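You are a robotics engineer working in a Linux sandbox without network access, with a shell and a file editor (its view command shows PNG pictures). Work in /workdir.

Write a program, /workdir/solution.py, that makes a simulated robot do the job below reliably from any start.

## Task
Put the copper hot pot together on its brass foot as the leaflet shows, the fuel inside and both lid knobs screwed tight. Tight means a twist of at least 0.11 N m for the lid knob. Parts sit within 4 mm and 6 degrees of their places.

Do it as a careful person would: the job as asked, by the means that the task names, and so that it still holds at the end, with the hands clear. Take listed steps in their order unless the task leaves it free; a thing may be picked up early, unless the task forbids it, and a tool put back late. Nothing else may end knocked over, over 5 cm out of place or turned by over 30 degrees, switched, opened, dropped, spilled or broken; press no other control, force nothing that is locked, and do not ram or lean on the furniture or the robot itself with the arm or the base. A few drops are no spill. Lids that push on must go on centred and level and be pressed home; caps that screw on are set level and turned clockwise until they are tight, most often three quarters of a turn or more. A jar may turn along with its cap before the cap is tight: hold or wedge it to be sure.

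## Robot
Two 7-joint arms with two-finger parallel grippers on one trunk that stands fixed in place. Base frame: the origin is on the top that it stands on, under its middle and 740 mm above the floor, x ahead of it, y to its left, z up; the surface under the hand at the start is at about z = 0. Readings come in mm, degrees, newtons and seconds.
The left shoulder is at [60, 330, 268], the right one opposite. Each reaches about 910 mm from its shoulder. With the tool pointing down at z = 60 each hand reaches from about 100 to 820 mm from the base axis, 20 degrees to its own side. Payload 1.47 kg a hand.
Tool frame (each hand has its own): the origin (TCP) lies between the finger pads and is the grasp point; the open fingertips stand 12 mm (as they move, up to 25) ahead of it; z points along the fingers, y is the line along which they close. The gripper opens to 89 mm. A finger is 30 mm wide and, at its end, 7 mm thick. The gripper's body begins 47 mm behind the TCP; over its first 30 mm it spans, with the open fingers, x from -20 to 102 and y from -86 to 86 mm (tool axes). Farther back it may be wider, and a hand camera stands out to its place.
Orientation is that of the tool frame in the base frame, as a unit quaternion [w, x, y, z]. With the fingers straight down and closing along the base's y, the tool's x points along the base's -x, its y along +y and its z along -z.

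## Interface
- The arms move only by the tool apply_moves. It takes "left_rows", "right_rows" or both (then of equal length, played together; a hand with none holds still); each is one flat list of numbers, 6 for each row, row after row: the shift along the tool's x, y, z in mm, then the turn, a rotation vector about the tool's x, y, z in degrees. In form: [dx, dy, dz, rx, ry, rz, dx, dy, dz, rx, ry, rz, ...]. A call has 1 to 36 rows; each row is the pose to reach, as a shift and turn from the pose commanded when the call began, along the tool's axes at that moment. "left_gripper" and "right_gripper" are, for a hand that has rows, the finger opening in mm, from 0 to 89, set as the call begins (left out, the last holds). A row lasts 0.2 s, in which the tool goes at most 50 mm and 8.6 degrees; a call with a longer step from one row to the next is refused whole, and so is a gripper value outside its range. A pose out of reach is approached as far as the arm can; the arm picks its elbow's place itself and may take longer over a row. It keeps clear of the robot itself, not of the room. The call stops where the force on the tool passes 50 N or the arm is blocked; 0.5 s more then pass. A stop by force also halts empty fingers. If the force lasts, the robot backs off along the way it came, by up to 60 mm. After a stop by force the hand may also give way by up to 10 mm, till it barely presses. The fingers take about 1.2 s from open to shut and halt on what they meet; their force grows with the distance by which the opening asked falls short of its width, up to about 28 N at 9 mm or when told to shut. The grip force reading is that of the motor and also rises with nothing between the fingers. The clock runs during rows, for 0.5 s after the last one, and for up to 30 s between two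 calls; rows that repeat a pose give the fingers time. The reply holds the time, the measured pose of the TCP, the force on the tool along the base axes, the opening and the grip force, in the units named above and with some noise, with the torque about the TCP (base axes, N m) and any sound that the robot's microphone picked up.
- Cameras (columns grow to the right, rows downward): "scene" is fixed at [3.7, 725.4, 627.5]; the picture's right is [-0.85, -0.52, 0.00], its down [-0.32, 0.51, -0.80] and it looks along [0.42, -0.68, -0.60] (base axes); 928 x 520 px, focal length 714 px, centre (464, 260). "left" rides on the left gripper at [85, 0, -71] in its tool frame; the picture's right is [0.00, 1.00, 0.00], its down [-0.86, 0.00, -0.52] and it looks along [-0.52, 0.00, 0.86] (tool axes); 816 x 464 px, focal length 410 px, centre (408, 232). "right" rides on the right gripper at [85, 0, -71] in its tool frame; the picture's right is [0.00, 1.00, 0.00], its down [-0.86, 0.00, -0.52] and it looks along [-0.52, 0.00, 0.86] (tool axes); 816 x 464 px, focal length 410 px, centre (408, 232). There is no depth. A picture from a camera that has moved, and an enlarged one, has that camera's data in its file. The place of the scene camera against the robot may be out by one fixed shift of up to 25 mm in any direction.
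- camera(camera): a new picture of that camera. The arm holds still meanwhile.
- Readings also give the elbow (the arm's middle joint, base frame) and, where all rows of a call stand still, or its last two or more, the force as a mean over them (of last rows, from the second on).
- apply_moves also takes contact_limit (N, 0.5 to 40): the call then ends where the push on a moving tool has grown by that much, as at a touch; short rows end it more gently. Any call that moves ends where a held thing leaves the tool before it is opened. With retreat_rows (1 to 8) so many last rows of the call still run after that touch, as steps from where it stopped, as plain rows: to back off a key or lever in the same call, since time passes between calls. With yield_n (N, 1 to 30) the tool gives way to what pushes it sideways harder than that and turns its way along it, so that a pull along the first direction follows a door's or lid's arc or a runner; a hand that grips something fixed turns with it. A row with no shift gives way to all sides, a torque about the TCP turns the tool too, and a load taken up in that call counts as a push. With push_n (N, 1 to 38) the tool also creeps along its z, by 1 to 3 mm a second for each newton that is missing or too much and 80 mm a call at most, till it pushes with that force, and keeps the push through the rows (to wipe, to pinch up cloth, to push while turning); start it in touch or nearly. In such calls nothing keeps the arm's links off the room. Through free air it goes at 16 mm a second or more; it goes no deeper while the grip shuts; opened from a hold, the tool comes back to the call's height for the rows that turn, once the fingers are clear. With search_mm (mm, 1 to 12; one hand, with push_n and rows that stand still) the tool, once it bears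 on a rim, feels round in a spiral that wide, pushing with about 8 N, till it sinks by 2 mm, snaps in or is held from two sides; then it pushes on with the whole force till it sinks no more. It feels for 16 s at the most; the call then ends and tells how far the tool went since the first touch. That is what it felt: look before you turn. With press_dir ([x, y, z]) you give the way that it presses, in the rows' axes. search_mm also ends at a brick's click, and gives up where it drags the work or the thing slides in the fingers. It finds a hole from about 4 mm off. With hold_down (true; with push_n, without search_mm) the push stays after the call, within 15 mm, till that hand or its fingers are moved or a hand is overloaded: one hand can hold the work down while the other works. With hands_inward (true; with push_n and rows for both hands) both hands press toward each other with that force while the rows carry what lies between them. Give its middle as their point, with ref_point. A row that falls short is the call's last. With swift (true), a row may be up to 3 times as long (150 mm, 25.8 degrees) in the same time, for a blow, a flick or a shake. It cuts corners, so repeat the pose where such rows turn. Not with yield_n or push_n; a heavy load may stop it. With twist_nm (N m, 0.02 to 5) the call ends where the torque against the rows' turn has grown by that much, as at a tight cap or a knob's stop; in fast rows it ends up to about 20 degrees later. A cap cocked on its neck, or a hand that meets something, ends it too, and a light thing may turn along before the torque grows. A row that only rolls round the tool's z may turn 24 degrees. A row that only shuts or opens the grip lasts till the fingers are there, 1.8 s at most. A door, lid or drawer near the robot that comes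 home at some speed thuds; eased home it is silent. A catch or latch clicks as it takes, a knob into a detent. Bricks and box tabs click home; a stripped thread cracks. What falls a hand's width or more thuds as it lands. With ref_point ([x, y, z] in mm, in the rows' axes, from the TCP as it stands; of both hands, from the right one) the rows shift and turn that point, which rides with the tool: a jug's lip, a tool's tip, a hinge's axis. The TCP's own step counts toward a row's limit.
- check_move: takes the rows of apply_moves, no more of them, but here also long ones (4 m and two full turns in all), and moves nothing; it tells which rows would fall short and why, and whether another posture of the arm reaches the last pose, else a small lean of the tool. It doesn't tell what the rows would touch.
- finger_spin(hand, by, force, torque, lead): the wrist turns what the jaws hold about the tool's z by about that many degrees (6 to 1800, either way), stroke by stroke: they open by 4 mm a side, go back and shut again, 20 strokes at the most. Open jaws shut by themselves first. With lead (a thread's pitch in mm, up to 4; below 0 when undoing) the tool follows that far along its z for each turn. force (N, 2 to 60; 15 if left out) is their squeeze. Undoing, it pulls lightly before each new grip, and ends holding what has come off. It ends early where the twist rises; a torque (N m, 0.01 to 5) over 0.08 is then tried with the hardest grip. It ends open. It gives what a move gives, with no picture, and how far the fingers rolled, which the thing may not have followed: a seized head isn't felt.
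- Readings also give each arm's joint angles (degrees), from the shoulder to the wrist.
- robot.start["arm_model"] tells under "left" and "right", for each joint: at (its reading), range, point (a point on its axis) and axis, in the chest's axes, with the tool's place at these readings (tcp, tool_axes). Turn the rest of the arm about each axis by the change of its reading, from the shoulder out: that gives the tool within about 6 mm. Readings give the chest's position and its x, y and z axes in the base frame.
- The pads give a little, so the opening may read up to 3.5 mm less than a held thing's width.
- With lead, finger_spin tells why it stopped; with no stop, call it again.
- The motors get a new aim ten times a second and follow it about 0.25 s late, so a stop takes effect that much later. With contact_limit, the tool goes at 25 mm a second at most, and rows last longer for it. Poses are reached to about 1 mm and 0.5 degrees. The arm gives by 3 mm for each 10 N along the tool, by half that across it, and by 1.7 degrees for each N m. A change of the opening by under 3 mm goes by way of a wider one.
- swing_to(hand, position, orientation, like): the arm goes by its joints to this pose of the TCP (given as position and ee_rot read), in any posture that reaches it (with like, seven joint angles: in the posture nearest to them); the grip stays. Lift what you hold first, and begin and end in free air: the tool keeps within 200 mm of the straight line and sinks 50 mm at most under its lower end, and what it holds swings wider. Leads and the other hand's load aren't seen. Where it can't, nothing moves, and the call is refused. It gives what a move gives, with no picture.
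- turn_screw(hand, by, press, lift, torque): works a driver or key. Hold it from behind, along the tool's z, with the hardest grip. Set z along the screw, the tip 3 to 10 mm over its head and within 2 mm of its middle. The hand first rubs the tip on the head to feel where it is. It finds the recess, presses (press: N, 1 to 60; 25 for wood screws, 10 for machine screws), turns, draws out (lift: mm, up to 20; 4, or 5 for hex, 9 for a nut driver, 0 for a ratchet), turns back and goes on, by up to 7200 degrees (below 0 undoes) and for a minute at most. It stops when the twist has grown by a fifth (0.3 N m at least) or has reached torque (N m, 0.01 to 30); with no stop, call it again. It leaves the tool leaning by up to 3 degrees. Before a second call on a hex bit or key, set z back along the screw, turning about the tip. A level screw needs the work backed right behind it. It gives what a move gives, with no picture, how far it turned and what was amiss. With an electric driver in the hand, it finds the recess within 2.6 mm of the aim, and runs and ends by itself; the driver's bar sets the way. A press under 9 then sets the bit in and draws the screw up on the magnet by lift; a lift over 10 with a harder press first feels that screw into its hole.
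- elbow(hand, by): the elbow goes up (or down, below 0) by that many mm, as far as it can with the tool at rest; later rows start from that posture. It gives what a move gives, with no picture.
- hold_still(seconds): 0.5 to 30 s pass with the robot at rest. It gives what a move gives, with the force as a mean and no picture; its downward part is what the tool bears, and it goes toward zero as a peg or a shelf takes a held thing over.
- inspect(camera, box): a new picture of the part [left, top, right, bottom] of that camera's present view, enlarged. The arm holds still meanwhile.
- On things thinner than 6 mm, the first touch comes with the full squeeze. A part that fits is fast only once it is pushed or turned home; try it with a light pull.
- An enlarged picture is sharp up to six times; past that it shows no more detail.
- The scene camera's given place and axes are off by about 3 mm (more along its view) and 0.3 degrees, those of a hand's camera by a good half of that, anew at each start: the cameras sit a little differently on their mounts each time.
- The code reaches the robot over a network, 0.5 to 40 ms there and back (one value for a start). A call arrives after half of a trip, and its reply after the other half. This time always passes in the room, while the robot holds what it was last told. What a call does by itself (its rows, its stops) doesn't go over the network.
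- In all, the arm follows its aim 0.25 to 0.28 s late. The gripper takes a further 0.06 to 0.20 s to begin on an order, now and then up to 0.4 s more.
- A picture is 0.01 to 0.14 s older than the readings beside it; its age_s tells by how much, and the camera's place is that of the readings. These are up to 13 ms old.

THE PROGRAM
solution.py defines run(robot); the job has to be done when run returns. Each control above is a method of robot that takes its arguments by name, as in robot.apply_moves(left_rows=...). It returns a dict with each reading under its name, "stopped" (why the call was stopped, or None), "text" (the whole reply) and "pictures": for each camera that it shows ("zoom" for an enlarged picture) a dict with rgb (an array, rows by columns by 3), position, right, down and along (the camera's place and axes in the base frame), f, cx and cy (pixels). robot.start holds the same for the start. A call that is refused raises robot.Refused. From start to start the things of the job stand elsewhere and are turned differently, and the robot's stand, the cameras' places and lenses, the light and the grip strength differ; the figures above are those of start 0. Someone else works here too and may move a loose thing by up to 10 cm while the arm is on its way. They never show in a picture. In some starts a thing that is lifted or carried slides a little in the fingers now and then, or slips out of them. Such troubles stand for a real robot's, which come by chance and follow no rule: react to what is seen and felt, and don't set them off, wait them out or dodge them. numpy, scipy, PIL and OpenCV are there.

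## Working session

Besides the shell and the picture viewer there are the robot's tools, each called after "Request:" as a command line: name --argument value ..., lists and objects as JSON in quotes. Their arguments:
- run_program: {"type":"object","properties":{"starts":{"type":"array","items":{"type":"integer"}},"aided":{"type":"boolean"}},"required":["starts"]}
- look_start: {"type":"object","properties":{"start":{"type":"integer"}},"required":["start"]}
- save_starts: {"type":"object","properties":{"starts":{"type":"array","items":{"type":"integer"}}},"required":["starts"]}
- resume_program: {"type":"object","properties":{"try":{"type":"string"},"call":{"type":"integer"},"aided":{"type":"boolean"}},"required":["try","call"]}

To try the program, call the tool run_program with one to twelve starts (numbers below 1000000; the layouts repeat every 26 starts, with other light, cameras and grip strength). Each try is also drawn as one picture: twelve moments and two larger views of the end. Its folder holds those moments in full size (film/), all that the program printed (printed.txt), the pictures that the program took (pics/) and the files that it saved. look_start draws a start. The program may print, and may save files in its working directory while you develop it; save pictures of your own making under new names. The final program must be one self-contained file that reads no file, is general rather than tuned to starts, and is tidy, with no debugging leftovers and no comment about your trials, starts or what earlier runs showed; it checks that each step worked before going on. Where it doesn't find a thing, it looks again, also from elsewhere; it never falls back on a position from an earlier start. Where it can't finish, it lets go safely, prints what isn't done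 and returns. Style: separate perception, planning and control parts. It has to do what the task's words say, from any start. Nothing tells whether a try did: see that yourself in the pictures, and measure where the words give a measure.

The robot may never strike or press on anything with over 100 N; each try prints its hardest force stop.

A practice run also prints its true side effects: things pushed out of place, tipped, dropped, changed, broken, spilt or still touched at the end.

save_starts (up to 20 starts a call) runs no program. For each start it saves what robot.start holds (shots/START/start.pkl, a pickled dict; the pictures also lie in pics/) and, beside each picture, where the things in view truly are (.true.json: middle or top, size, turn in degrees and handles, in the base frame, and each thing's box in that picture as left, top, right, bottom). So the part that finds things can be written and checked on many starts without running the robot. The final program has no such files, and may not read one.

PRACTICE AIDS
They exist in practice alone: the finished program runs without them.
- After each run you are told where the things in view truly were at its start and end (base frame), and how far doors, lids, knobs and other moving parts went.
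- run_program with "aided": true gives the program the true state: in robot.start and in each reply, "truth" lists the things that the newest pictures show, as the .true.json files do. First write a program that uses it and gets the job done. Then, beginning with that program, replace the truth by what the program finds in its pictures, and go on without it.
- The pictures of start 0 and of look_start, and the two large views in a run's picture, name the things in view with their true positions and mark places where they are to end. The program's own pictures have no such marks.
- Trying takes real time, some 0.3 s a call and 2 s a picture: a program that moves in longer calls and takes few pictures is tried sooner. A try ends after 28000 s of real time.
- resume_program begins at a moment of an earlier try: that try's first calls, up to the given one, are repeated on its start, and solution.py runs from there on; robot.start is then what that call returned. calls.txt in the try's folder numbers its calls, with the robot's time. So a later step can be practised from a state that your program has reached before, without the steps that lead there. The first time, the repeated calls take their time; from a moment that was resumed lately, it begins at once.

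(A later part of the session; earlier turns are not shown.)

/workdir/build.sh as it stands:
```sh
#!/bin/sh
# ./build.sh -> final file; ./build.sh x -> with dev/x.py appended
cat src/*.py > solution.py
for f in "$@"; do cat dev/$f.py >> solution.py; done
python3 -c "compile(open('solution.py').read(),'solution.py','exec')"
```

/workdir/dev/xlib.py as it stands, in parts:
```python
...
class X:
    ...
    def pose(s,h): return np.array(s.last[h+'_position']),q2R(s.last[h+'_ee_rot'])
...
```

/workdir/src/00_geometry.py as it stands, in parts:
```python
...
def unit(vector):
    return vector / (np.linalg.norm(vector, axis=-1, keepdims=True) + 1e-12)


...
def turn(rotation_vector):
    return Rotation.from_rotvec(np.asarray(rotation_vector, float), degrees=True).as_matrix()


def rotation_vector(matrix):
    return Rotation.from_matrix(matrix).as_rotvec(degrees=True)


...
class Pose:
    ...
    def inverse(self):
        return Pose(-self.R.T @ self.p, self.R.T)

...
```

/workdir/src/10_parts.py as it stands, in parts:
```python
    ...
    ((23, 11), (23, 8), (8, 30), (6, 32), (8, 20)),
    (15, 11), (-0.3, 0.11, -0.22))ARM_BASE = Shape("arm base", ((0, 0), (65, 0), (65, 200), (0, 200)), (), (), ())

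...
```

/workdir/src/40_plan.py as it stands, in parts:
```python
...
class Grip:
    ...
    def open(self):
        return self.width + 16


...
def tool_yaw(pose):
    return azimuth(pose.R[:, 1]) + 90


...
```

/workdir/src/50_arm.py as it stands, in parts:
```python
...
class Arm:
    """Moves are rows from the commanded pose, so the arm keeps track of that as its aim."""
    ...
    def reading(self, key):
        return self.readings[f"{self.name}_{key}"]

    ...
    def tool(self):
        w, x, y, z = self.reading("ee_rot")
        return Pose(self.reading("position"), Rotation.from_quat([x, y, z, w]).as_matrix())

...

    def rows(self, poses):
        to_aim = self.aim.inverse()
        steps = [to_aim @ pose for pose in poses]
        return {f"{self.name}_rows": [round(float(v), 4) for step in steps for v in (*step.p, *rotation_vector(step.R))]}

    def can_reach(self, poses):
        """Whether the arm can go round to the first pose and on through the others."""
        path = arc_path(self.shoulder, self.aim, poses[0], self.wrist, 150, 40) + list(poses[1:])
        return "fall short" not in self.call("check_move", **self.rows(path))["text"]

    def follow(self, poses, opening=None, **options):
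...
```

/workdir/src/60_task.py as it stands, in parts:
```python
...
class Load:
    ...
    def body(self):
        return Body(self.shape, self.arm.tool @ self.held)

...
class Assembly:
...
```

```bash
cd /workdir && sed -i 's/(-0.3, 0.11, -0.22))ARM_BASE/(-0.3, 0.11, -0.22))\nARM_BASE/' src/10_parts.py && sed -n 300,345p src/60_task.py && ./build.sh && python3 -c "
import solution" && cat dev/x3.py dev/env.py dev/show.py; python3 tab.py | head -40
```

```text
                return
            yaw = fit.pose.yaw if fit.support >= 0.4 and not facing else tool_yaw(view.tool) + 65
            view = self.go_and_see(arm, body, (yaw, yaw + 180))
        raise Setback(f"the fittings of the {body.shape.name} cannot be made out")

    def pick(self, body, transfer):
        arm, shape, grip = transfer.arm, body.shape, GRIPS[body.shape]
        above = (shape.height - grip.tips + 12) * UP
        hover = grasp_pose(shape, body.pose, transfer.yaw, transfer.lean).shifted(above)
        if np.linalg.norm(rotation_vector(arm.aim.R.T @ hover.R)) > 3 or level_distance(arm.aim.p, hover.p) > 90:
            self.travel(arm, hover.shifted(50 * UP))
        arm.line(hover, opening=grip.open)
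        fit = fit_standing(arm.look_at(body), shape, body.pose, self.near(body), search=5)
        if fit.support < SEEN:
            raise Setback(f"the {shape.name} is no longer under the hand")
        body.pose = fit.pose
        grasp = grasp_pose(shape, body.pose, transfer.yaw, transfer.lean)
        if level_distance(grasp.p, hover.p) > 2:
            arm.line(grasp.shifted(above))
        if arm.lower(grasp, gentle=0):
            raise Setback(f"the fingers met something on the way to the {shape.name}")
        arm.set_fingers(0)
        if abs(arm.opening - grip.width) > 3.5:
            raise Setback(f"the fingers closed to {arm.opening:.0f} mm on the {shape.name}")
        self.load = Load(arm, shape, arm.tool.inverse() @ body.pose.shifted(-arm.tool.R[:, 1] * (
            (body.pose.p - arm.tool.p) @ arm.tool.R[:, 1] + grip.offset)))
        self.loose.remove(body)
        arm.rise(25, step=8)

    def holding(self):
        return abs(self.load.arm.opening - GRIPS[self.load.shape].width) < 4.2

    def measure_load(self, view):
        """Where the part now sits in the fingers."""
        load = self.load
        fit = fit_held(view, load.shape, load.body.pose, swing=3)
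        if fit.support < 0.8:
            wide = fit_held(view, load.shape, load.body.pose, search=9, swing=18)
            fit = wide if wide.support > fit.support + 0.05 else fit
        if fit.support < SEEN or not self.holding():
            raise Setback(f"the {load.shape.name} does not sit right in the fingers")
        if load.shape is LID:
            studs = fit_yaw(view, Body(LID, fit.pose), STUD, search=15)
            fit = studs if studs.support >= 0.5 and studs.points >= 20 else fit
        load.held = view.tool.inverse() @ fit.pose

import pickle
np.set_printoptions(precision=2,suppress=True,linewidth=160)
LOG=[]
def T(rd,name,i=0): return [t for t in rd['truth'] if t['name']==name][i]
def FT(a): return f"p {a.tool.p} w {a.opening} g {a.reading('finger_force')} F {a.reading('ft_force')} T {a.reading('wrist_torque')}"
def settle(a,goal,n=4,tol=0.25):
    o=[]
    for i in range(n):
        e=a.tool.p-goal.p; o.append(e)
        if np.linalg.norm(e)<tol: break
        a.line(goal)
    print('  settle',*o,a.tool.p-goal.p,rotation_vector(a.tool.R@goal.R.T))
def keep(tag,v): LOG.append((tag,v.rgb,v.focal,v.centre,v.camera.p,v.camera.R,v.tool.p,v.tool.R,v.opening)); return v
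def calib(a,c):
    az=azimuth(c-a.base); V=[];F=[]
    for rel,d in ((-90,220),(0,320),(90,220)):
        a.arc(viewpoint(c+14*UP,d,az+rel)); a.wait(); v=a.look(c+14*UP,85); V.append(v); F.append(fit_standing(v,FOOT,upright(c)).pose)
    a.mount,p,s=fit_mount(V,FOOT,F,a.mount); print('mount',a.mount.p,rotation_vector(CAMERA_MOUNT.R.T@a.mount.R),p.p,s); return p
def pick(a,sh,c,yaw,w,tipz,off=0,op=None):
    a.arc(Pose([*a.tool.p[:2],260],a.tool.R))
    g=viewpoint(c+sh.height*UP,max(200,2.9*sh.radius),yaw); a.arc(Pose([*g.p[:2],260],g.R),opening=89); a.line(g)
    f=fit_standing(keep(('pre',sh.name),a.look(c+sh.height*UP*.7,sh.radius+18)),sh,upright(c)); print(sh.name,f.pose.p,f.support)
    c=f.pose.p*[1,1,0]
    g=Pose(c+UP*(tipz+fingertip_reach(w)),tool_down(yaw)); g=g.shifted(g.R[:,1]*off)
    a.line(g.shifted(UP*(sh.height-tipz+12)),opening=op or w+16); settle(a,g.shifted(UP*(sh.height-tipz+12)),2)
    print(a.line(g,step=10,contact_limit=4)); settle(a,g); a.wait(1); print(' before',FT(a))
    a.grip(0); print(' gripped',FT(a)); held=a.tool.inverse()@upright(c)
    a.line(a.tool.shifted(UP*40),step=15); a.wait(1); print(' lifted',FT(a))
    return inhand(a,sh,held)
def inhand(a,sh,held):
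    p=a.tool@held
    f=fit_held(keep(('held',sh.name),a.look(p(UP*sh.height*.6),max(sh.radius,sh.height*.5)+12)),sh,p,swing=3); h=a.tool.inverse()@f.pose
    print(' held',h.p,h.p-held.p,h.axis,round(f.support,2),f.points); return h
def place(a,sh,held,tgt,yaw,hover=18,op=None):
    a.line(Pose([*a.tool.p[:2],300],a.tool.R))
    a.arc(Pose([*(tgt[:2]-(tool_down(yaw)@held.p)[:2]),300],tool_down(yaw)))
    def goal(held):
        R=tool_down(yaw); R=turn_between(R@held.axis,UP)@R
        return Pose(tgt-R@held.p,R)
    a.line(goal(held).shifted(UP*hover)); held=inhand(a,sh,held); g=goal(held); settle(a,g.shifted(UP*hover))
    a.wait(1); print(' hover',FT(a))
    print(a.line(g.shifted(-UP*(4 if sh is not TABLET else 0)),step=2,contact_limit=4)); print(' down',(a.tool@held).p-tgt,FT(a)); a.wait(1); print(' ',FT(a))
    if sh is KNOB: return held
    a.grip(op or a.opening+14); a.line(a.tool.shifted(UP*70),step=15)
    a.line(viewpoint(tgt+sh.height*UP,max(200,2.9*sh.radius),yaw),opening=89)
    f=fit_standing(keep(('post',sh.name),a.look(tgt+sh.height*UP*.7,sh.radius+18)),sh,upright(tgt),slack=(5,5,5,2,2,0)); print(' placed',f.pose.p,f.pose.tilt,f.support,[t for t in a.readings['truth'] if t['name']==sh.name])
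    return f.pose
def run(robot):
    rd=dict(robot.start); L,R=Arm(robot,'left',rd),Arm(robot,'right',rd); tr=dict(rd)
    C=lambda sh,i=0: np.array(T(tr,sh.name,i)['centre'])*[1,1,0]
    R.arc(Pose([330,-520,330],tool_down(-40)))
    foot=calib(L,C(FOOT)).p
    h=pick(L,CUP,C(CUP),30,52,12); p=place(L,CUP,h,foot+4*UP,0)
    h=pick(L,TABLET,C(TABLET),-140,39,10.5); place(L,TABLET,h,foot+UP*(p.p[2]+22.8-10.5),0)
    h=pick(L,STAND,C(STAND),120,4.5,42,off=43,op=24); p=place(L,STAND,h,foot+4*UP,0,hover=30)
    h=pick(L,BOWL,C(BOWL),0,41,63.5); p=place(L,BOWL,h,foot+56*UP,-100)
    h=pick(L,CHIMNEY,C(CHIMNEY),0,42,52); p=place(L,CHIMNEY,h,p.p+62.3*UP,0)
    pickle.dump(LOG,open('log.pkl','wb'))

def resume(robot):
    st={'pictures':{h:dict(rgb=np.zeros((464,816,3)),f=410.2,cx=408,cy=232) for h in ('left','right')},'arm_model':{'left':{'point':[[60,330,0]],'axis':[[0,0,1]],'tool_axes':[0,0,[0,0,-1]]},'right':{'point':[[60,-330,0]],'axis':[[0,0,-1]],'tool_axes':[0,0,[0,0,-1]]}}}
    robot.start['pictures']=st['pictures']; robot.start.setdefault('arm_model',st['arm_model'])
    rd=dict(robot.start); L,R=Arm(robot,'left',rd),Arm(robot,'right',rd); L.wait()
    L.mount=CAMERA_MOUNT@Pose([-0.1,-1.5,-0.93],turn([0.2,0.08,0.08])); R.mount=CAMERA_MOUNT@Pose([0.4,0.3,-0.2],turn([-0.04,-0.26,0.05]))
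    return L,R
import sys,time,glob,pickle; sys.path.insert(0,'/workdir/dev')
from show import load,gam,mont
for f in sorted(glob.glob('/workdir/src/*.py')): exec(compile(open(f).read(),f,'exec'))
np.set_printoptions(precision=2,suppress=True,linewidth=160)
def toview(l):
    tag,rgb,f,c,cp,cR,tp,tR,w=l[:9]; tool=Pose(tp,tR)
    return View(dict(rgb=rgb,f=f,cx=c[0],cy=c[1]),tool.inverse()@Pose(cp,cR),tool,w)
def overlay(v,pts,k=1,col=(0,255,255),im=None,r=14):
    if im is None: im=cv2.resize(gam(v.rgb),None,fx=k,fy=k,interpolation=cv2.INTER_CUBIC)
    for u in v.project(np.asarray(pts).reshape(-1,3)):
        if abs(u).max()<5000: cv2.circle(im,tuple(int(x) for x in np.round((u*k-0.5)*16)),r,col,-1,cv2.LINE_AA,4)
    return im
def crop(im,v,p,k,half):
    u=(v.project(p)*k).astype(int); im=cv2.copyMakeBorder(im,2*half,2*half,2*half,2*half,cv2.BORDER_CONSTANT); u+=2*half
    return im[u[1]-half:u[1]+half,u[0]-half:u[0]+half]
import sys,pickle,cv2,numpy as np
sys.path.insert(0,'/workdir')
from mont import mont
def load(run): return pickle.load(open(f'/workdir/runs/{run}/log.pkl','rb'))
def gam(rgb,g=0.7): return (255*(rgb[:,:,::-1]/255.)**g).astype(np.uint8)
def showlog(run,out,cols=3,scale=0.7,sel=lambda t:True):
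    L=[l for l in load(run) if sel(l[0])]
    mont([gam(l[1]) for l in L],out,cols,scale,[str(l[0]) for l in L])
== 0 L [408.7, 217.1, 288.2] [0.0, 0.0, 1.0, 0.0] R [475.3, -138.8, 245.4] [0.0, 0.0, 1.0, 0.0] sh [60.0, 330.0, 0.0] [60.0, -330.0, 0.0] [0.2, 0.1, 268.0] f [714.3, 410.2, 410.2]
    foot 190,57 y-102; cup 440,10 y-129; tablet 453,141 y174; stand 453,333 y91; bowl 288,282 y-179; chimney 347,126 y37; lid 278,-136 y-88; damper 413,-218 y-106; knob 399,-69 y67; knob 352,50 y-157; leaflet 632,48 y-89; rack 346,-439 y-90
== 1 L [338.8, 461.4, 345.7] [0.0, 0.0, 1.0, 0.0] R [462.4, 19.3, 280.5] [0.0, 0.0, 1.0, 0.0] sh [60.0, 330.0, 0.0] [60.0, -330.0, 0.0] [-0.0, -0.2, 268.1] f [601.7, 410.2, 410.2]
    foot 269,268 y-97; cup 231,438 y-178; tablet 416,515 y31; stand 373,628 y83; bowl 173,602 y-24; chimney 358,418 y81; lid 201,57 y26; damper 412,94 y-31; knob 473,421 y127; knob 559,82 y-118; rack 346,-139 y-90; leaflet 634,375 y-91
== 2 L [355.9, 541.1, 344.9] [0.0, 0.0, 1.0, 0.0] R [389.9, 37.4, 296.5] [0.0, 0.0, 1.0, 0.0] sh [60.0, 330.0, 0.0] [60.0, -330.0, 0.0] [-0.1, -0.0, 268.0] f [714.3, 410.2, 410.2]
    foot 222,370 y-99; cup 406,488 y89; tablet 395,355 y-126; stand 403,587 y81; bowl 221,584 y-155; chimney 422,273 y111; lid 180,165 y90; damper 307,122 y-167; knob 370,24 y65; knob 310,214 y13; rack 296,-139 y-90; leaflet 576,363 y-91
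== 3 L [68.5, 730.6, 275.8] [0.0, 0.0, 1.0, 0.0] R [462.7, 5.5, 235.1] [0.0, 0.0, 1.0, 0.0] sh [60.0, 330.0, 0.0] [60.0, -330.0, 0.0] [0.1, 0.1, 267.9] f [575.2, 410.2, 410.2]
    foot 221,383 y-93; cup 379,562 y75; tablet 253,548 y-2; stand 408,670 y82; bowl 101,591 y121; chimney 340,235 y-26; lid 201,90 y-180; damper 441,216 y-79; knob 376,435 y-94; knob 358,115 y-82; rack 296,-89 y-90
== 4 L [426.3, 180.0, 242.9] [0.0, 0.0, 1.0, 0.0] R [422.7, -188.1, 240.4] [0.0, -0.001, 1.0, 0.0] sh [60.0, 330.0, 0.0] [60.0, -330.0, 0.0] [0.1, 0.1, 267.9] f [607.8, 410.2, 410.2]
    foot 222,51 y161; cup 387,238 y6; tablet 488,-118 y90; stand 461,337 y89; bowl 226,259 y14; chimney 385,103 y-5; lid 327,-240 y-59; damper 370,-13 y-4; knob 551,-204 y-3; knob 435,34 y-34; leaflet 629,84 y-88; rack 346,-439 y-90
== 5 L [376.9, 269.0, 311.4] [0.0, 0.0, 1.0, 0.0] R [453.9, -90.2, 240.0] [0.0, 0.0, 1.0, 0.0] sh [60.0, 330.0, 0.0] [60.0, -330.0, 0.0] [-0.1, 0.0, 268.0] f [714.3, 410.2, 410.2]
    foot 277,83 y-68; cup 424,227 y103; tablet 466,154 y-178; stand 454,322 y87; bowl 245,308 y32; chimney 436,-27 y44; lid 288,-118 y-86; damper 427,-152 y-71; knob 494,-135 y-95; knob 455,-291 y43; leaflet 634,83 y-88
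== 6 L [440.5, 270.8, 246.0] [0.0, -0.001, 1.0, 0.0] R [430.8, -169.1, 265.1] [0.0, 0.0, 1.0, 0.0] sh [60.0, 330.0, 0.0] [60.0, -330.0, 0.0] [0.0, -0.2, 267.9] f [562.7, 410.2, 410.2]
    foot 234,46 y76; cup 468,159 y68; tablet 422,84 y87; stand 442,308 y-77; bowl 237,261 y166; chimney 559,-226 y-97; lid 271,-211 y97; damper 430,-69 y176; knob 418,-1 y-82; knob 347,-90 y-169; leaflet 630,70 y-90
== 7 L [389.8, 249.6, 281.7] [0.0, 0.0, 1.0, 0.0] R [364.1, -144.2, 319.0] [0.0, 0.0, 1.0, 0.0] sh [60.0, 330.0, 0.0] [60.0, -330.0, 0.0] [0.0, 0.0, 268.0] f [714.3, 410.2, 410.2]
    foot 298,70 y-90; cup 464,164 y-126; tablet 445,85 y79; stand 446,288 y77; bowl 243,268 y-24; chimney 368,-93 y-29; lid 188,-128 y-12; damper 479,-26 y-70; knob 524,-196 y-146; knob 400,-199 y146; leaflet 635,114 y-89
== 8 L [545.7, 336.5, 244.1] [0.001, -0.001, 1.0, 0.0] R [365.8, -140.1, 311.0] [0.0, 0.0, 1.0, 0.0] sh [60.0, 330.0, 0.0] [60.0, -330.0, 0.0] [0.1, 0.1, 267.9] f [714.3, 410.2, 410.2]
    foot 265,66 y-96; cup 451,179 y-111; tablet 478,71 y83; stand 451,287 y104; bowl 272,293 y-3; chimney 404,101 y90; lid 249,-245 y73; damper 393,-30 y-179; knob 274,-94 y54; knob 434,-302 y166; leaflet 633,52 y-91; leaflet 609,655 y-90
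== 9 L [401.7, 529.6, 328.0] [0.0, 0.0, 1.0, 0.0] R [454.6, 87.4, 250.3] [0.0, 0.0, 1.0, 0.0] sh [60.0, 330.0, 0.0] [60.0, -330.0, 0.0] [0.2, -0.1, 268.2] f [714.3, 410.2, 410.2]
    foot 338,256 y-92; cup 482,309 y99; tablet 353,392 y-92; stand 403,503 y106; bowl 207,546 y160; chimney 238,125 y-173; lid 330,-34 y-9; damper 313,118 y7; knob 456,-35 y-118; knob 390,108 y-119; leaflet 634,278 y-91
== 10 L [446.4, 122.2, 245.2] [0.0, 0.0, 1.0, 0.0] R [519.0, -323.2, 258.3] [0.0, 0.0, 1.0, 0.0] sh [60.0, 330.0, 0.0] [60.0, -330.0, 0.0] [-0.2, 0.1, 268.0] f [714.3, 410.2, 410.2]
    foot 140,-4 y-96; cup 447,176 y82; tablet 439,89 y-61; stand 451,323 y-10; bowl 262,218 y47; chimney 416,6 y-141; lid 238,-210 y82; damper 516,-292 y61; knob 391,-233 y-152; knob 453,-111 y-170; leaflet 630,70 y-90; leaflet 630,-645 y-90
== 11 L [349.6, 537.2, 341.8] [0.0, 0.0, 1.0, 0.0] R [525.9, 21.9, 276.0] [0.0, 0.0, 1.0, 0.0] sh [60.0, 330.0, 0.0] [60.0, -330.0, 0.0] [-0.2, 0.1, 267.9] f [714.3, 410.2, 410.2]
    foot 284,268 y-97; cup 441,371 y91; tablet 421,238 y-127; stand 421,515 y106; bowl 221,490 y-125; chimney 424,34 y178; lid 262,41 y170; damper 454,138 y-157; knob 444,-60 y159; knob 532,25 y-15; leaflet 630,270 y-90
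== 12 L [411.0, 491.7, 303.4] [0.0, 0.0, 1.0, 0.0] R [462.7, 12.0, 340.6] [0.0, 0.0, 1.0, 0.0] sh [60.0, 330.0, 0.0] [60.0, -330.0, 0.0] [-0.0, -0.1, 268.1] f [563.8, 410.2, 410.2]
    foot 261,359 y-102; cup 423,473 y-99; tablet 489,402 y-165; stand 442,596 y21; bowl 198,580 y48; chimney 466,327 y-179; lid 296,141 y18; damper 394,326 y93; knob 386,9 y-6; knob 463,216 y151; leaflet 630,339 y-89; rack 346,-139 y-90
== 13 L [379.2, 265.6, 346.0] [0.0, -0.001, 1.0, 0.0] R [378.4, -100.9, 301.2] [0.0, -0.001, 1.0, 0.0] sh [60.0, 330.0, 0.0] [60.0, -330.0, 0.0] [0.1, -0.1, 267.9] f [714.3, 410.2, 410.2]
    foot 308,74 y146; cup 477,197 y102; tablet 468,66 y-68; stand 444,318 y88; bowl 239,291 y104; chimney 471,-12 y-123; lid 303,-127 y-90; damper 342,-273 y11; knob 479,-99 y-40; knob 475,-245 y74; leaflet 630,70 y-90
== 14 L [68.3, 730.4, 344.9] [0.0, 0.0, 1.0, 0.0] R [484.1, 81.1, 243.1] [0.0, 0.0, 1.0, 0.0] sh [60.0, 330.0, 0.0] [60.0, -330.0, 0.0] [-0.0, 0.1, 268.1] f [584.0, 410.2, 410.2]
    foot 283,409 y-106; cup 467,441 y23; tablet 337,272 y117; stand 459,705 y-27; bowl 218,612 y-98; chimney 359,548 y171; lid 319,136 y87; damper 460,596 y-56; knob 449,283 y73; knob 443,96 y170; rack 346,-89 y-90
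== 15 L [431.5, 167.1, 294.4] [0.0, 0.0, 1.0, 0.0] R [431.1, -168.0, 291.1] [0.0, 0.0, 1.0, 0.0] sh [60.0, 330.0, 0.0] [60.0, -330.0, 0.0] [-0.2, 0.0, 268.1] f [714.3, 410.2, 410.2]
    foot 251,67 y124; cup 406,131 y56; tablet 388,50 y1; stand 486,328 y-89; bowl 336,275 y-3; chimney 469,12 y84; lid 302,-168 y37; damper 456,-141 y92; knob 527,-211 y8; knob 503,-260 y-151; leaflet 633,40 y-88; rack 346,-439 y-90
== 16 L [350.3, 386.3, 344.7] [0.0, 0.0, 1.0, 0.0] R [459.8, 51.8, 262.6] [0.0, 0.0, 1.0, 0.0] sh [60.0, 330.0, 0.0] [60.0, -330.0, 0.0] [0.0, -0.1, 268.0] f [714.3, 410.2, 410.2]
    foot 290,333 y-97; cup 468,332 y44; tablet 434,420 y148; stand 529,595 y6; bowl 221,531 y176; chimney 415,252 y88; lid 304,108 y-161; damper 470,154 y-143; knob 480,63 y170; knob 513,10 y-164; leaflet 630,320 y-90; rack 346,-189 y-90
== 17 L [349.6, 493.9, 252.0] [0.0, 0.0, 1.0, 0.0] R [456.9, 75.0, 248.3] [0.0, 0.0, 1.0, 0.0] sh [60.0, 330.0, 0.0] [60.0, -330.0, 0.0] [-0.1, 0.1, 267.9] f [609.9, 410.2, 410.2]
    foot 287,362 y-85; cup 365,229 y173; tablet 425,501 y173; stand 316,605 y-127; bowl 138,562 y-176; chimney 475,310 y91; lid 189,159 y89; damper 342,104 y13; knob 324,24 y134; knob 391,42 y151; rack 346,-139 y-90; leaflet 627,368 y-92
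== 18 L [197.6, 706.1, 344.5] [0.0, 0.0, 1.0, 0.0] R [390.5, 29.7, 281.4] [0.0, 0.0, 1.0, -0.001] sh [60.0, 330.0, 0.0] [60.0, -330.0, 0.0] [-0.0, 0.2, 267.8] f [705.6, 410.2, 410.2]
    foot 258,198 y-81; cup 454,288 y-56; tablet 408,210 y104; stand 395,425 y92; bowl 236,422 y-101; chimney 433,115 y104; lid 180,-32 y14; damper 523,-186 y-122; knob 481,-69 y-103; knob 340,72 y32; leaflet 632,160 y-89
== 19 L [314.4, 639.5, 283.7] [0.0, 0.0, 1.0, 0.0] R [380.0, -94.4, 307.1] [0.0, 0.0, 1.0, 0.0] sh [60.0, 330.0, 0.0] [60.0, -330.0, 0.0] [-0.1, -0.0, 267.9] f [714.3, 410.2, 410.2]
    foot 213,88 y-57; cup 412,181 y40; tablet 366,9 y-13; stand 463,330 y96; bowl 286,329 y-98; chimney 467,16 y91; lid 298,-225 y-65; damper 474,-238 y-153; knob 377,-53 y59; knob 369,65 y-128Exception ignored on flushing sys.stdout:
BrokenPipeError: [Errno 32] Broken pipe
```

```bash
cd /workdir && python3 - <<'E'
import re
s=open('src/50_arm.py').read()
old=s[s.index("    def rows(self, poses):"):s.index("    def can_reach")]
new='''    def rows(self, poses):
        """Shifts and turns from the aim; the turns count on past half a turn."""
        to_aim, rows, last = self.aim.inverse(), [], np.zeros(3)
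        for step in (to_aim @ pose for pose in poses):
            short = rotation_vector(step.R)
            last = min(short, short - 360 * unit(short), key=lambda vector: np.linalg.norm(vector - last))
            rows += [round(float(value), 4) for value in (*step.p, *last)]
        return {f"{self.name}_rows": rows}

'''
s=s.replace(old,new)
open('src/50_arm.py','w').write(s)
E
cat > dev/log.py <<'E'


# ---- dev logging ----
import pickle,sys,traceback,time as _time,builtins
np.set_printoptions(precision=1,suppress=True,linewidth=200)
LOG=[]; TR=open('trace.txt','w'); RD={}
def tr(*a):
    builtins.print(f"[{RD.get('r',{}).get('time',0):6.1f}]",*a,file=TR,flush=True)
def print(*a): tr('PRINT',*a); builtins.print(f"[{RD.get('r',{}).get('time',0):.0f}]",*a)
def caller(n=3): return '<'.join(f.name for f in traceback.extract_stack()[::-1][2:2+n])
_look=Arm.look
def look(self,*a,**k):
    v=_look(self,*a,**k); v.id=len(LOG)
    LOG.append((f"{v.id} {caller()}",cv2.imencode('.jpg',v.rgb,[1,97,cv2.IMWRITE_JPEG_SAMPLING_FACTOR,cv2.IMWRITE_JPEG_SAMPLING_FACTOR_444])[1],v.focal,v.centre,v.camera.p,v.camera.R,v.tool.p,v.tool.R,v.opening)); tr('look',LOG[-1][0]); return v
Arm.look=look
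_call=Arm.call
def call(self,control,**k):
    RD['r']=self.readings
    r=_call(self,control,**k)
    if control=='apply_moves':
        o={a:b for a,b in k.items() if 'rows' not in a}
        tr('  mv',self.name[0],len(k[self.name+'_rows'])//6,o,'->',self.tool.p,f"yaw {tool_yaw(self.tool):.0f} J7 {self.wrist:.0f} w {self.opening}",'F',self.reading('ft_force'),'Tz',self.reading('wrist_torque')[2],r['stopped'] or '',r.get('sound') or '',caller(4))
    if control=='check_move' and 'fall short' in r['text']: tr('  check',self.name[0],r['text'][:200])
    return r
Arm.call=call
FITS=[]
def wrapfit(name):
    f=globals()[name]
    def g(view,what,*a,**k):
        t=_time.process_time(); r=f(view,what,*a,**k); sh=getattr(what,'shape',what)
        guess=what.pose if isinstance(what,Body) else a[0]
        FITS.append((name,getattr(view,'id',-1),sh.name,guess.p,guess.R,r.pose.p,r.pose.R,r.support))
        tr(' ',name,getattr(view,'id',-1),sh.name,'guess',guess.p,'->',r.pose.p,f"yaw {r.pose.yaw:.1f} tilt {r.pose.tilt:.1f} sup {r.support:.2f} n {r.points} cpu {_time.process_time()-t:.1f}"); return r
    globals()[name]=g
for n in ('fit_standing','fit_held','fit_yaw'): wrapfit(n)
_plan=Assembly.first_in_reach
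def first_in_reach(self,body,options):
    r=_plan(self,body,options)
    tr('plan',body.shape.name,body.pose.p,r and (r.arm.name,f"cost {r.cost:.2f} best {options[0].cost:.2f} yaw {r.yaw:.0f} lean {r.lean} final {r.final_yaw:.0f} stroke {r.stroke}",r.target)); return r
Assembly.first_in_reach=first_in_reach
_run=run
def run(robot):
    try: _run(robot)
    except Exception: print(traceback.format_exc())
    finally: pickle.dump((LOG,FITS),open('log.pkl','wb'))
E
./build.sh log
```

```text
(no output)
```

Request:
run_program --starts '[0,1,5]'

```text
start 0: the program ran to its end; ended at 131 s after 80 calls; force stops 0; side effects: none; picture: runs/014_start0/film.png
truly, at the start (base frame, mm): brass foot middle [190.0, 57.0, 7.0], turned -102.0 degrees; fuel cup middle [440.0, 10.0, 11.0], turned -129.0 degrees; fuel tablet middle [453.0, 141.0, 9.0], turned 174.0 degrees; vented stand middle [453.0, 333.0, 29.0], turned 91.0 degrees; copper bowl middle [288.0, 282.0, 38.0], turned -179.0 degrees; copper chimney middle [347.0, 126.0, 35.0], turned 37.0 degrees; ring lid middle [278.0, -136.0, 16.0], turned -88.0 degrees; brass damper middle [413.0, -218.0, 16.0], turned -106.0 degrees; lid knob middle [399.0, -69.0, 13.0], turned 67.0 degrees; lid knob middle [352.0, 50.0, 13.0], turned -157.0 degrees; copper pot leaflet middle [632.0, 48.0, 133.0], turned -89.0 degrees; slotted divider middle [346.0, -386.0, 37.0], turned 0.0 degrees; slotted divider middle [346.0, -422.0, 37.0], turned 0.0 degrees; slotted divider middle [346.0, -456.0, 37.0], turned 0.0 degrees; bitter melon ring middle [375.0, 508.0, 13.0], turned 141.0 degrees; divider rack middle [346.0, -439.0, 14.0], turned -90.0 degrees
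truly, at the end (base frame, mm): brass foot middle [190.0, 57.0, 7.0], turned -102.0 degrees; fuel cup middle [440.0, 10.0, 11.0], turned -129.0 degrees; fuel tablet middle [453.0, 141.0, 9.0], turned 174.0 degrees; vented stand middle [453.0, 333.0, 29.0], turned 91.0 degrees; copper bowl middle [288.0, 282.0, 38.0], turned -179.0 degrees; copper chimney middle [347.0, 126.0, 35.0], turned 37.0 degrees; ring lid middle [278.0, -136.0, 16.0], turned -88.0 degrees; brass damper middle [413.0, -218.0, 16.0], turned -106.0 degrees; lid knob middle [399.0, -69.0, 13.0], turned 67.0 degrees; lid knob middle [352.0, 50.0, 13.0], turned -157.0 degrees; pierced corn round middle [229.0, 582.0, 17.0], turned 107.0 degrees; pierced corn round middle [157.0, 582.0, 17.0], turned 90.0 degrees; pierced corn round middle [303.0, 582.0, 17.0], turned 124.0 degrees; pierced lotus slice middle [208.0, 695.0, 12.0], turned 141.0 degrees; bitter melon ring middle [229.0, 508.0, 13.0], turned 107.0 degrees; fish cake tube middle [131.0, 695.0, 17.0], turned 141.0 degrees
[54] Setback: the views for the camera's place do not agree.
[69] Setback: the views for the camera's place do not agree.
[83] Setback: the views for the camera's place do not agree.
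[97] Setback: the views for the camera's place do not agree.
[111] Setback: the views for the camera's place do not agree.
[125] Setback: the views for the camera's place do not agree.
[126] Not done: fuel cup, fuel tablet, vented stand, copper bowl, copper chimney, ring lid, lid knob, lid knob, brass damper; finding the foot failed 6 times.

start 1: the program ran to its end; ended at 129 s after 80 calls; force stops 0; side effects: none; picture: runs/014_start1/film.png
truly, at the start (base frame, mm): brass foot middle [269.0, 268.0, 7.0], turned -97.0 degrees; fuel cup middle [231.0, 438.0, 11.0], turned -178.0 degrees; fuel tablet middle [416.0, 515.0, 9.0], turned 31.0 degrees; vented stand middle [373.0, 628.0, 29.0], turned 83.0 degrees; copper bowl middle [173.0, 602.0, 38.0], turned -24.0 degrees; copper chimney middle [358.0, 418.0, 35.0], turned 81.0 degrees; ring lid middle [201.0, 57.0, 16.0], turned 26.0 degrees; brass damper middle [412.0, 94.0, 16.0], turned -31.0 degrees; lid knob middle [473.0, 421.0, 13.0], turned 127.0 degrees; lid knob middle [559.0, 82.0, 13.0], turned -118.0 degrees; slotted divider middle [346.0, -86.0, 37.0], turned 0.0 degrees; slotted divider middle [346.0, -122.0, 37.0], turned 0.0 degrees; slotted divider middle [346.0, -156.0, 37.0], turned 0.0 degrees; divider rack middle [346.0, -139.0, 14.0], turned -90.0 degrees; slotted divider middle [346.0, -192.0, 37.0], turned 0.0 degrees; copper pot leaflet middle [634.0, 375.0, 133.0], turned -91.0 degrees
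truly, at the end (base frame, mm): brass foot middle [269.0, 268.0, 7.0], turned -97.0 degrees; fuel cup middle [231.0, 438.0, 11.0], turned -178.0 degrees; fuel tablet middle [416.0, 515.0, 9.0], turned 31.0 degrees; vented stand middle [373.0, 628.0, 29.0], turned 83.0 degrees; copper bowl middle [173.0, 602.0, 38.0], turned -24.0 degrees; copper chimney middle [358.0, 418.0, 35.0], turned 81.0 degrees; ring lid middle [201.0, 57.0, 16.0], turned 26.0 degrees; brass damper middle [412.0, 94.0, 16.0], turned -31.0 degrees; lid knob middle [473.0, 421.0, 13.0], turned 127.0 degrees; lid knob middle [559.0, 82.0, 13.0], turned -118.0 degrees; bitter melon ring middle [229.0, 808.0, 13.0], turned 107.0 degrees; bitter melon ring middle [157.0, 808.0, 13.0], turned 90.0 degrees; bitter melon ring middle [303.0, 808.0, 13.0], turned 124.0 degrees; bitter melon ring middle [375.0, 808.0, 13.0], turned 141.0 degrees; food tray middle [266.0, 845.0, 6.0], turned -90.0 degrees; pierced corn round middle [229.0, 882.0, 17.0], turned 107.0 degrees
[52] Setback: the views for the camera's place do not agree.
[68] Setback: the views for the camera's place do not agree.
[82] Setback: the views for the camera's place do not agree.
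[96] Setback: the views for the camera's place do not agree.
[110] Setback: the views for the camera's place do not agree.
[124] Setback: the views for the camera's place do not agree.
[126] Not done: fuel cup, fuel tablet, vented stand, copper bowl, copper chimney, ring lid, lid knob, lid knob, brass damper; finding the foot failed 6 times.

start 5: the program ran to its end; ended at 131 s after 80 calls; force stops 0; side effects: none; picture: runs/014_start5/film.png
truly, at the start (base frame, mm): brass foot middle [277.0, 83.0, 7.0], turned -68.0 degrees; fuel cup middle [424.0, 227.0, 11.0], turned 103.0 degrees; fuel tablet middle [466.0, 154.0, 9.0], turned -178.0 degrees; vented stand middle [454.0, 322.0, 29.0], turned 87.0 degrees; copper bowl middle [245.0, 308.0, 38.0], turned 32.0 degrees; copper chimney middle [436.0, -27.0, 35.0], turned 44.0 degrees; ring lid middle [288.0, -118.0, 16.0], turned -86.0 degrees; brass damper middle [427.0, -152.0, 16.0], turned -71.0 degrees; lid knob middle [494.0, -135.0, 13.0], turned -95.0 degrees; lid knob middle [455.0, -291.0, 13.0], turned 43.0 degrees; copper pot leaflet middle [634.0, 83.0, 133.0], turned -88.0 degrees; slotted divider middle [346.0, -386.0, 37.0], turned 0.0 degrees; bitter melon ring middle [375.0, 508.0, 13.0], turned 141.0 degrees; bitter melon ring middle [302.0, 508.0, 13.0], turned 124.0 degrees; slotted divider middle [346.0, -421.0, 37.0], turned 0.0 degrees; food tray middle [266.0, 545.0, 6.0], turned -90.0 degrees
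truly, at the end (base frame, mm): brass foot middle [277.0, 83.0, 7.0], turned -68.0 degrees; fuel cup middle [424.0, 227.0, 11.0], turned 103.0 degrees; fuel tablet middle [466.0, 154.0, 9.0], turned -178.0 degrees; vented stand middle [454.0, 322.0, 29.0], turned 87.0 degrees; copper bowl middle [245.0, 308.0, 38.0], turned 32.0 degrees; copper chimney middle [436.0, -27.0, 35.0], turned 44.0 degrees; ring lid middle [288.0, -118.0, 16.0], turned -86.0 degrees; brass damper middle [427.0, -152.0, 16.0], turned -71.0 degrees; lid knob middle [455.0, -291.0, 13.0], turned 43.0 degrees; pierced corn round middle [229.0, 582.0, 17.0], turned 107.0 degrees; pierced corn round middle [156.0, 582.0, 17.0], turned 90.0 degrees; pierced corn round middle [302.0, 582.0, 17.0], turned 124.0 degrees; pierced lotus slice middle [208.0, 695.0, 12.0], turned 141.0 degrees; bitter melon ring middle [229.0, 508.0, 13.0], turned 107.0 degrees; fish cake tube middle [131.0, 695.0, 17.0], turned 141.0 degrees; food tray middle [266.0, 545.0, 6.0], turned -90.0 degrees
[54] Setback: the views for the camera's place do not agree.
[69] Setback: the views for the camera's place do not agree.
[84] Setback: the views for the camera's place do not agree.
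[98] Setback: the views for the camera's place do not agree.
[111] Setback: the views for the camera's place do not agree.
[125] Setback: the views for the camera's place do not agree.
[126] Not done: fuel cup, fuel tablet, vented stand, copper bowl, copper chimney, ring lid, lid knob, lid knob, brass damper; finding the foot failed 6 times.
```

```bash
cd /workdir && cut -c1-230 runs/014_start0/trace.txt | head -70
```

```text
[   7.3]   mv r 33 {'right_gripper': 89.0} -> [ 363.  -154.7  399.8] yaw -60 J7 -79 w 89.0 F [0.4, 0.0, -1.1] Tz -0.03   follow<move<travel<scan
[   8.0]   mv r 1 {} -> [ 363.1 -154.7  399.7] yaw -60 J7 -79 w 89.0 F [-0.3, 1.5, -0.6] Tz 0.03   follow<rest<look<look
[   8.0] look 0 scan<survey<take_stock
[  10.3]   mv r 8 {'right_gripper': 89.0} -> [ 404.3 -391.7  398.8] yaw 260 J7 -87 w 89.0 F [-1.0, -0.2, -0.4] Tz -0.02   follow<move<travel<scan
[  11.0]   mv r 1 {} -> [ 404.6 -391.2  399.1] yaw 260 J7 -87 w 89.0 F [-0.1, 0.1, 0.6] Tz -0.02   follow<rest<look<look
[  11.0] look 1 scan<survey<take_stock
[  13.6]   mv r 9 {'right_gripper': 89.0} -> [ 224.7 -615.9  330.3] yaw 213 J7 -94 w 89.0 F [0.1, 0.1, -0.3] Tz -0.02   follow<move<travel<park
[  20.5]   mv l 32 {'left_gripper': 89.0} -> [364.3 156.  399.2] yaw 60 J7 80 w 88.9 F [-0.4, 0.0, 0.4] Tz 0.01   follow<move<travel<scan
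[  21.2]   mv l 1 {} -> [364.3 156.  399.3] yaw 60 J7 80 w 88.9 F [0.2, 0.3, 0.3] Tz -0.01   follow<rest<look<look
[  21.2] look 2 scan<survey<take_stock
[  23.6]   mv l 8 {'left_gripper': 89.0} -> [404.5 390.7 400.7] yaw 100 J7 87 w 88.9 F [-1.2, 0.0, -0.3] Tz 0.03   follow<move<travel<scan
[  24.3]   mv l 1 {} -> [404.5 390.8 400.6] yaw 100 J7 87 w 88.9 F [-0.3, 0.3, -0.7] Tz 0.01   follow<rest<look<look
[  24.3] look 3 scan<survey<take_stock
[  26.6]   mv l 8 {'left_gripper': 89.0} -> [283.4 596.5 398.2] yaw 140 J7 94 w 88.9 F [0.1, 1.0, 0.7] Tz -0.01   follow<move<travel<scan
[  27.3]   mv l 1 {} -> [283.9 595.8 397.8] yaw 140 J7 94 w 88.9 F [0.6, 0.4, -0.5] Tz 0.04   follow<rest<look<look
[  27.3] look 4 scan<survey<take_stock
[  29.7]   mv l 8 {'left_gripper': 89.0} -> [ 60.3 678.2 400.7] yaw 180 J7 102 w 88.9 F [0.1, -1.1, 0.2] Tz 0.03   follow<move<travel<scan
[  30.4]   mv l 1 {} -> [ 60.6 678.2 400.5] yaw 180 J7 102 w 88.9 F [0.2, -0.4, 0.1] Tz -0.01   follow<rest<look<look
[  30.4] look 5 scan<survey<take_stock
[  44.5]   mv l 27 {'left_gripper': 89.0} -> [205.8  84.2 135.4] yaw 60 J7 93 w 88.9 F [0.0, 0.4, 0.2] Tz 0.0   follow<move<travel<calibrate
[  45.3]   mv l 1 {} -> [206.2  84.6 135.5] yaw 60 J7 93 w 88.9 F [-0.7, 0.0, -0.9] Tz 0.0   follow<rest<look<look
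[  45.3] look 6 look_at<calibrate<find_foot
[  45.3]   fit_standing 6 brass foot guess [192.5  56.    0. ] -> [191.4  56.9   1.5] yaw 0.0 tilt 0.0 sup 0.98 n 528 cpu 0.4
[  49.0]   mv l 14 {'left_gripper': 89.0} -> [253.4  21.5 198.3] yaw -30 J7 17 w 88.9 F [-0.7, -0.5, 0.5] Tz -0.01   follow<move<travel<calibrate
[  49.7]   mv l 1 {} -> [253.3  21.7 198.3] yaw -30 J7 17 w 88.9 F [-0.8, -0.3, -0.2] Tz 0.02   follow<rest<look<look
[  49.7] look 7 look_at<calibrate<find_foot
[  49.7]   fit_standing 7 brass foot guess [192.5  56.    0. ] -> [189.5  56.2   1.5] yaw 0.0 tilt 0.0 sup 0.99 n 528 cpu 0.5
[  53.7]   mv l 14 {'left_gripper': 89.0} -> [175.6  29.5 135.1] yaw 240 J7 -60 w 88.9 F [-0.4, -0.3, -0.2] Tz -0.03   follow<move<travel<calibrate
[  54.4]   mv l 1 {} -> [175.6  29.6 135. ] yaw 240 J7 -60 w 88.9 F [0.6, -0.5, -0.3] Tz 0.0   follow<rest<look<look
[  54.4] look 8 look_at<calibrate<find_foot
[  54.4]   fit_standing 8 brass foot guess [192.5  56.    0. ] -> [188.8  57.8   1.7] yaw 0.0 tilt 0.0 sup 0.99 n 528 cpu 0.5
[  54.4] PRINT Setback: the views for the camera's place do not agree.
[  56.4]   mv l 4 {} -> [176.9  28.9 194.7] yaw 240 J7 -61 w 88.9 F [0.4, 0.0, 0.6] Tz 0.01   follow<recover<persist<build
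[  59.1]   mv l 10 {'left_gripper': 89.0} -> [160.9  56.4 135.1] yaw 180 J7 -115 w 88.9 F [0.2, -0.4, 0.0] Tz -0.02   follow<move<travel<calibrate
[  59.9]   mv l 1 {} -> [161.   56.2 135.4] yaw 180 J7 -115 w 88.9 F [0.1, 1.1, -0.5] Tz -0.01   follow<rest<look<look
[  59.9] look 9 look_at<calibrate<find_foot
[  59.9]   fit_standing 9 brass foot guess [192.5  56.    0. ] -> [189.7  58.7   1.5] yaw 0.0 tilt 0.0 sup 0.90 n 528 cpu 0.4
[  63.7]   mv l 14 {'left_gripper': 89.0} -> [193.  -14.1 198.8] yaw 270 J7 -29 w 88.9 F [0.2, 0.2, -0.1] Tz 0.03   follow<move<travel<calibrate
[  64.4]   mv l 1 {} -> [193.  -13.9 198.7] yaw 270 J7 -29 w 88.9 F [0.6, 0.3, 0.2] Tz -0.03   follow<rest<look<look
[  64.4] look 10 look_at<calibrate<find_foot
[  64.4]   fit_standing 10 brass foot guess [192.5  56.    0. ] -> [188.8  57.    1.4] yaw 0.0 tilt 0.0 sup 0.96 n 528 cpu 0.3
[  68.2]   mv l 14 {'left_gripper': 89.0} -> [223.1  56.2 134.6] yaw 0 J7 44 w 88.9 F [-0.1, 0.5, 0.0] Tz -0.01   follow<move<travel<calibrate
[  68.9]   mv l 1 {} -> [223.2  56.1 134.7] yaw 0 J7 44 w 88.9 F [-0.1, -0.2, 0.3] Tz 0.04   follow<rest<look<look
[  68.9] look 11 look_at<calibrate<find_foot
[  68.9]   fit_standing 11 brass foot guess [192.5  56.    0. ] -> [190.3  56.1   1.6] yaw 0.0 tilt 0.0 sup 0.98 n 528 cpu 0.3
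[  68.9] PRINT Setback: the views for the camera's place do not agree.
[  70.7]   mv l 4 {} -> [223.5  56.4 195.9] yaw 0 J7 43 w 88.9 F [-0.5, 0.1, -1.2] Tz -0.02   follow<recover<persist<build
[  73.4]   mv l 10 {'left_gripper': 89.0} -> [209.3  83.7 134.8] yaw 60 J7 93 w 88.9 F [0.6, 0.3, -0.2] Tz 0.0   follow<move<travel<calibrate
[  74.1]   mv l 1 {} -> [209.3  83.6 134.9] yaw 60 J7 93 w 88.9 F [0.2, 0.1, -0.2] Tz 0.02   follow<rest<look<look
[  74.1] look 12 look_at<calibrate<find_foot
[  74.1]   fit_standing 12 brass foot guess [192.5  56.    0. ] -> [191.3  56.9   1.4] yaw 0.0 tilt 0.0 sup 0.97 n 528 cpu 0.3
[  77.8]   mv l 14 {'left_gripper': 89.0} -> [253.9  20.5 200.7] yaw -30 J7 17 w 88.9 F [-0.2, 0.5, -0.4] Tz -0.01   follow<move<travel<calibrate
[  78.6]   mv l 1 {} -> [253.9  20.7 200.7] yaw -30 J7 18 w 88.9 F [0.5, -0.6, 0.5] Tz -0.02   follow<rest<look<look
[  78.6] look 13 look_at<calibrate<find_foot
[  78.6]   fit_standing 13 brass foot guess [192.5  56.    0. ] -> [189.9  56.3   1.4] yaw 0.0 tilt 0.0 sup 0.99 n 528 cpu 0.2
[  82.2]   mv l 14 {'left_gripper': 89.0} -> [176.4  28.2 135.5] yaw 240 J7 -60 w 88.9 F [0.1, 0.7, -0.1] Tz -0.02   follow<move<travel<calibrate
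[  83.0]   mv l 1 {} -> [176.5  28.2 135.5] yaw 240 J7 -60 w 88.9 F [1.2, 0.5, -0.2] Tz -0.02   follow<rest<look<look
[  83.0] look 14 look_at<calibrate<find_foot
[  83.0]   fit_standing 14 brass foot guess [192.5  56.    0. ] -> [189.   57.7   1.4] yaw 0.0 tilt 0.0 sup 0.98 n 528 cpu 0.7
[  83.0] PRINT Setback: the views for the camera's place do not agree.
[  85.2]   mv l 4 {} -> [176.7  28.5 195.8] yaw 240 J7 -60 w 88.9 F [0.4, 0.1, 0.1] Tz 0.03   follow<recover<persist<build
[  87.8]   mv l 10 {'left_gripper': 89.0} -> [160.3  56.7 136.2] yaw 180 J7 -115 w 88.9 F [0.7, 0.0, 1.1] Tz -0.02   follow<move<travel<calibrate
[  88.6]   mv l 1 {} -> [160.3  56.5 136.4] yaw 180 J7 -115 w 88.9 F [-0.3, -1.3, -0.1] Tz -0.01   follow<rest<look<look
[  88.6] look 15 look_at<calibrate<find_foot
[  88.6]   fit_standing 15 brass foot guess [192.5  56.    0. ] -> [189.7  58.7   1.7] yaw 0.0 tilt 0.0 sup 0.91 n 528 cpu 0.2
[  92.2]   mv l 14 {'left_gripper': 89.0} -> [192.6 -13.6 197.9] yaw -90 J7 -29 w 88.9 F [-0.7, 0.7, -0.9] Tz 0.02   follow<move<travel<calibrate
[  92.9]   mv l 1 {} -> [192.7 -13.5 198. ] yaw 270 J7 -29 w 88.9 F [-0.9, 0.8, 0.2] Tz -0.03   follow<rest<look<look
[  92.9] look 16 look_at<calibrate<find_foot
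[  92.9]   fit_standing 16 brass foot guess [192.5  56.    0. ] -> [188.7  56.8   1.3] yaw 0.0 tilt 0.0 sup 0.98 n 528 cpu 0.2
[  96.5]   mv l 14 {'left_gripper': 89.0} -> [223.8  56.2 136.1] yaw 0 J7 44 w 88.9 F [0.3, 0.0, 0.1] Tz 0.02   follow<move<travel<calibrate
```

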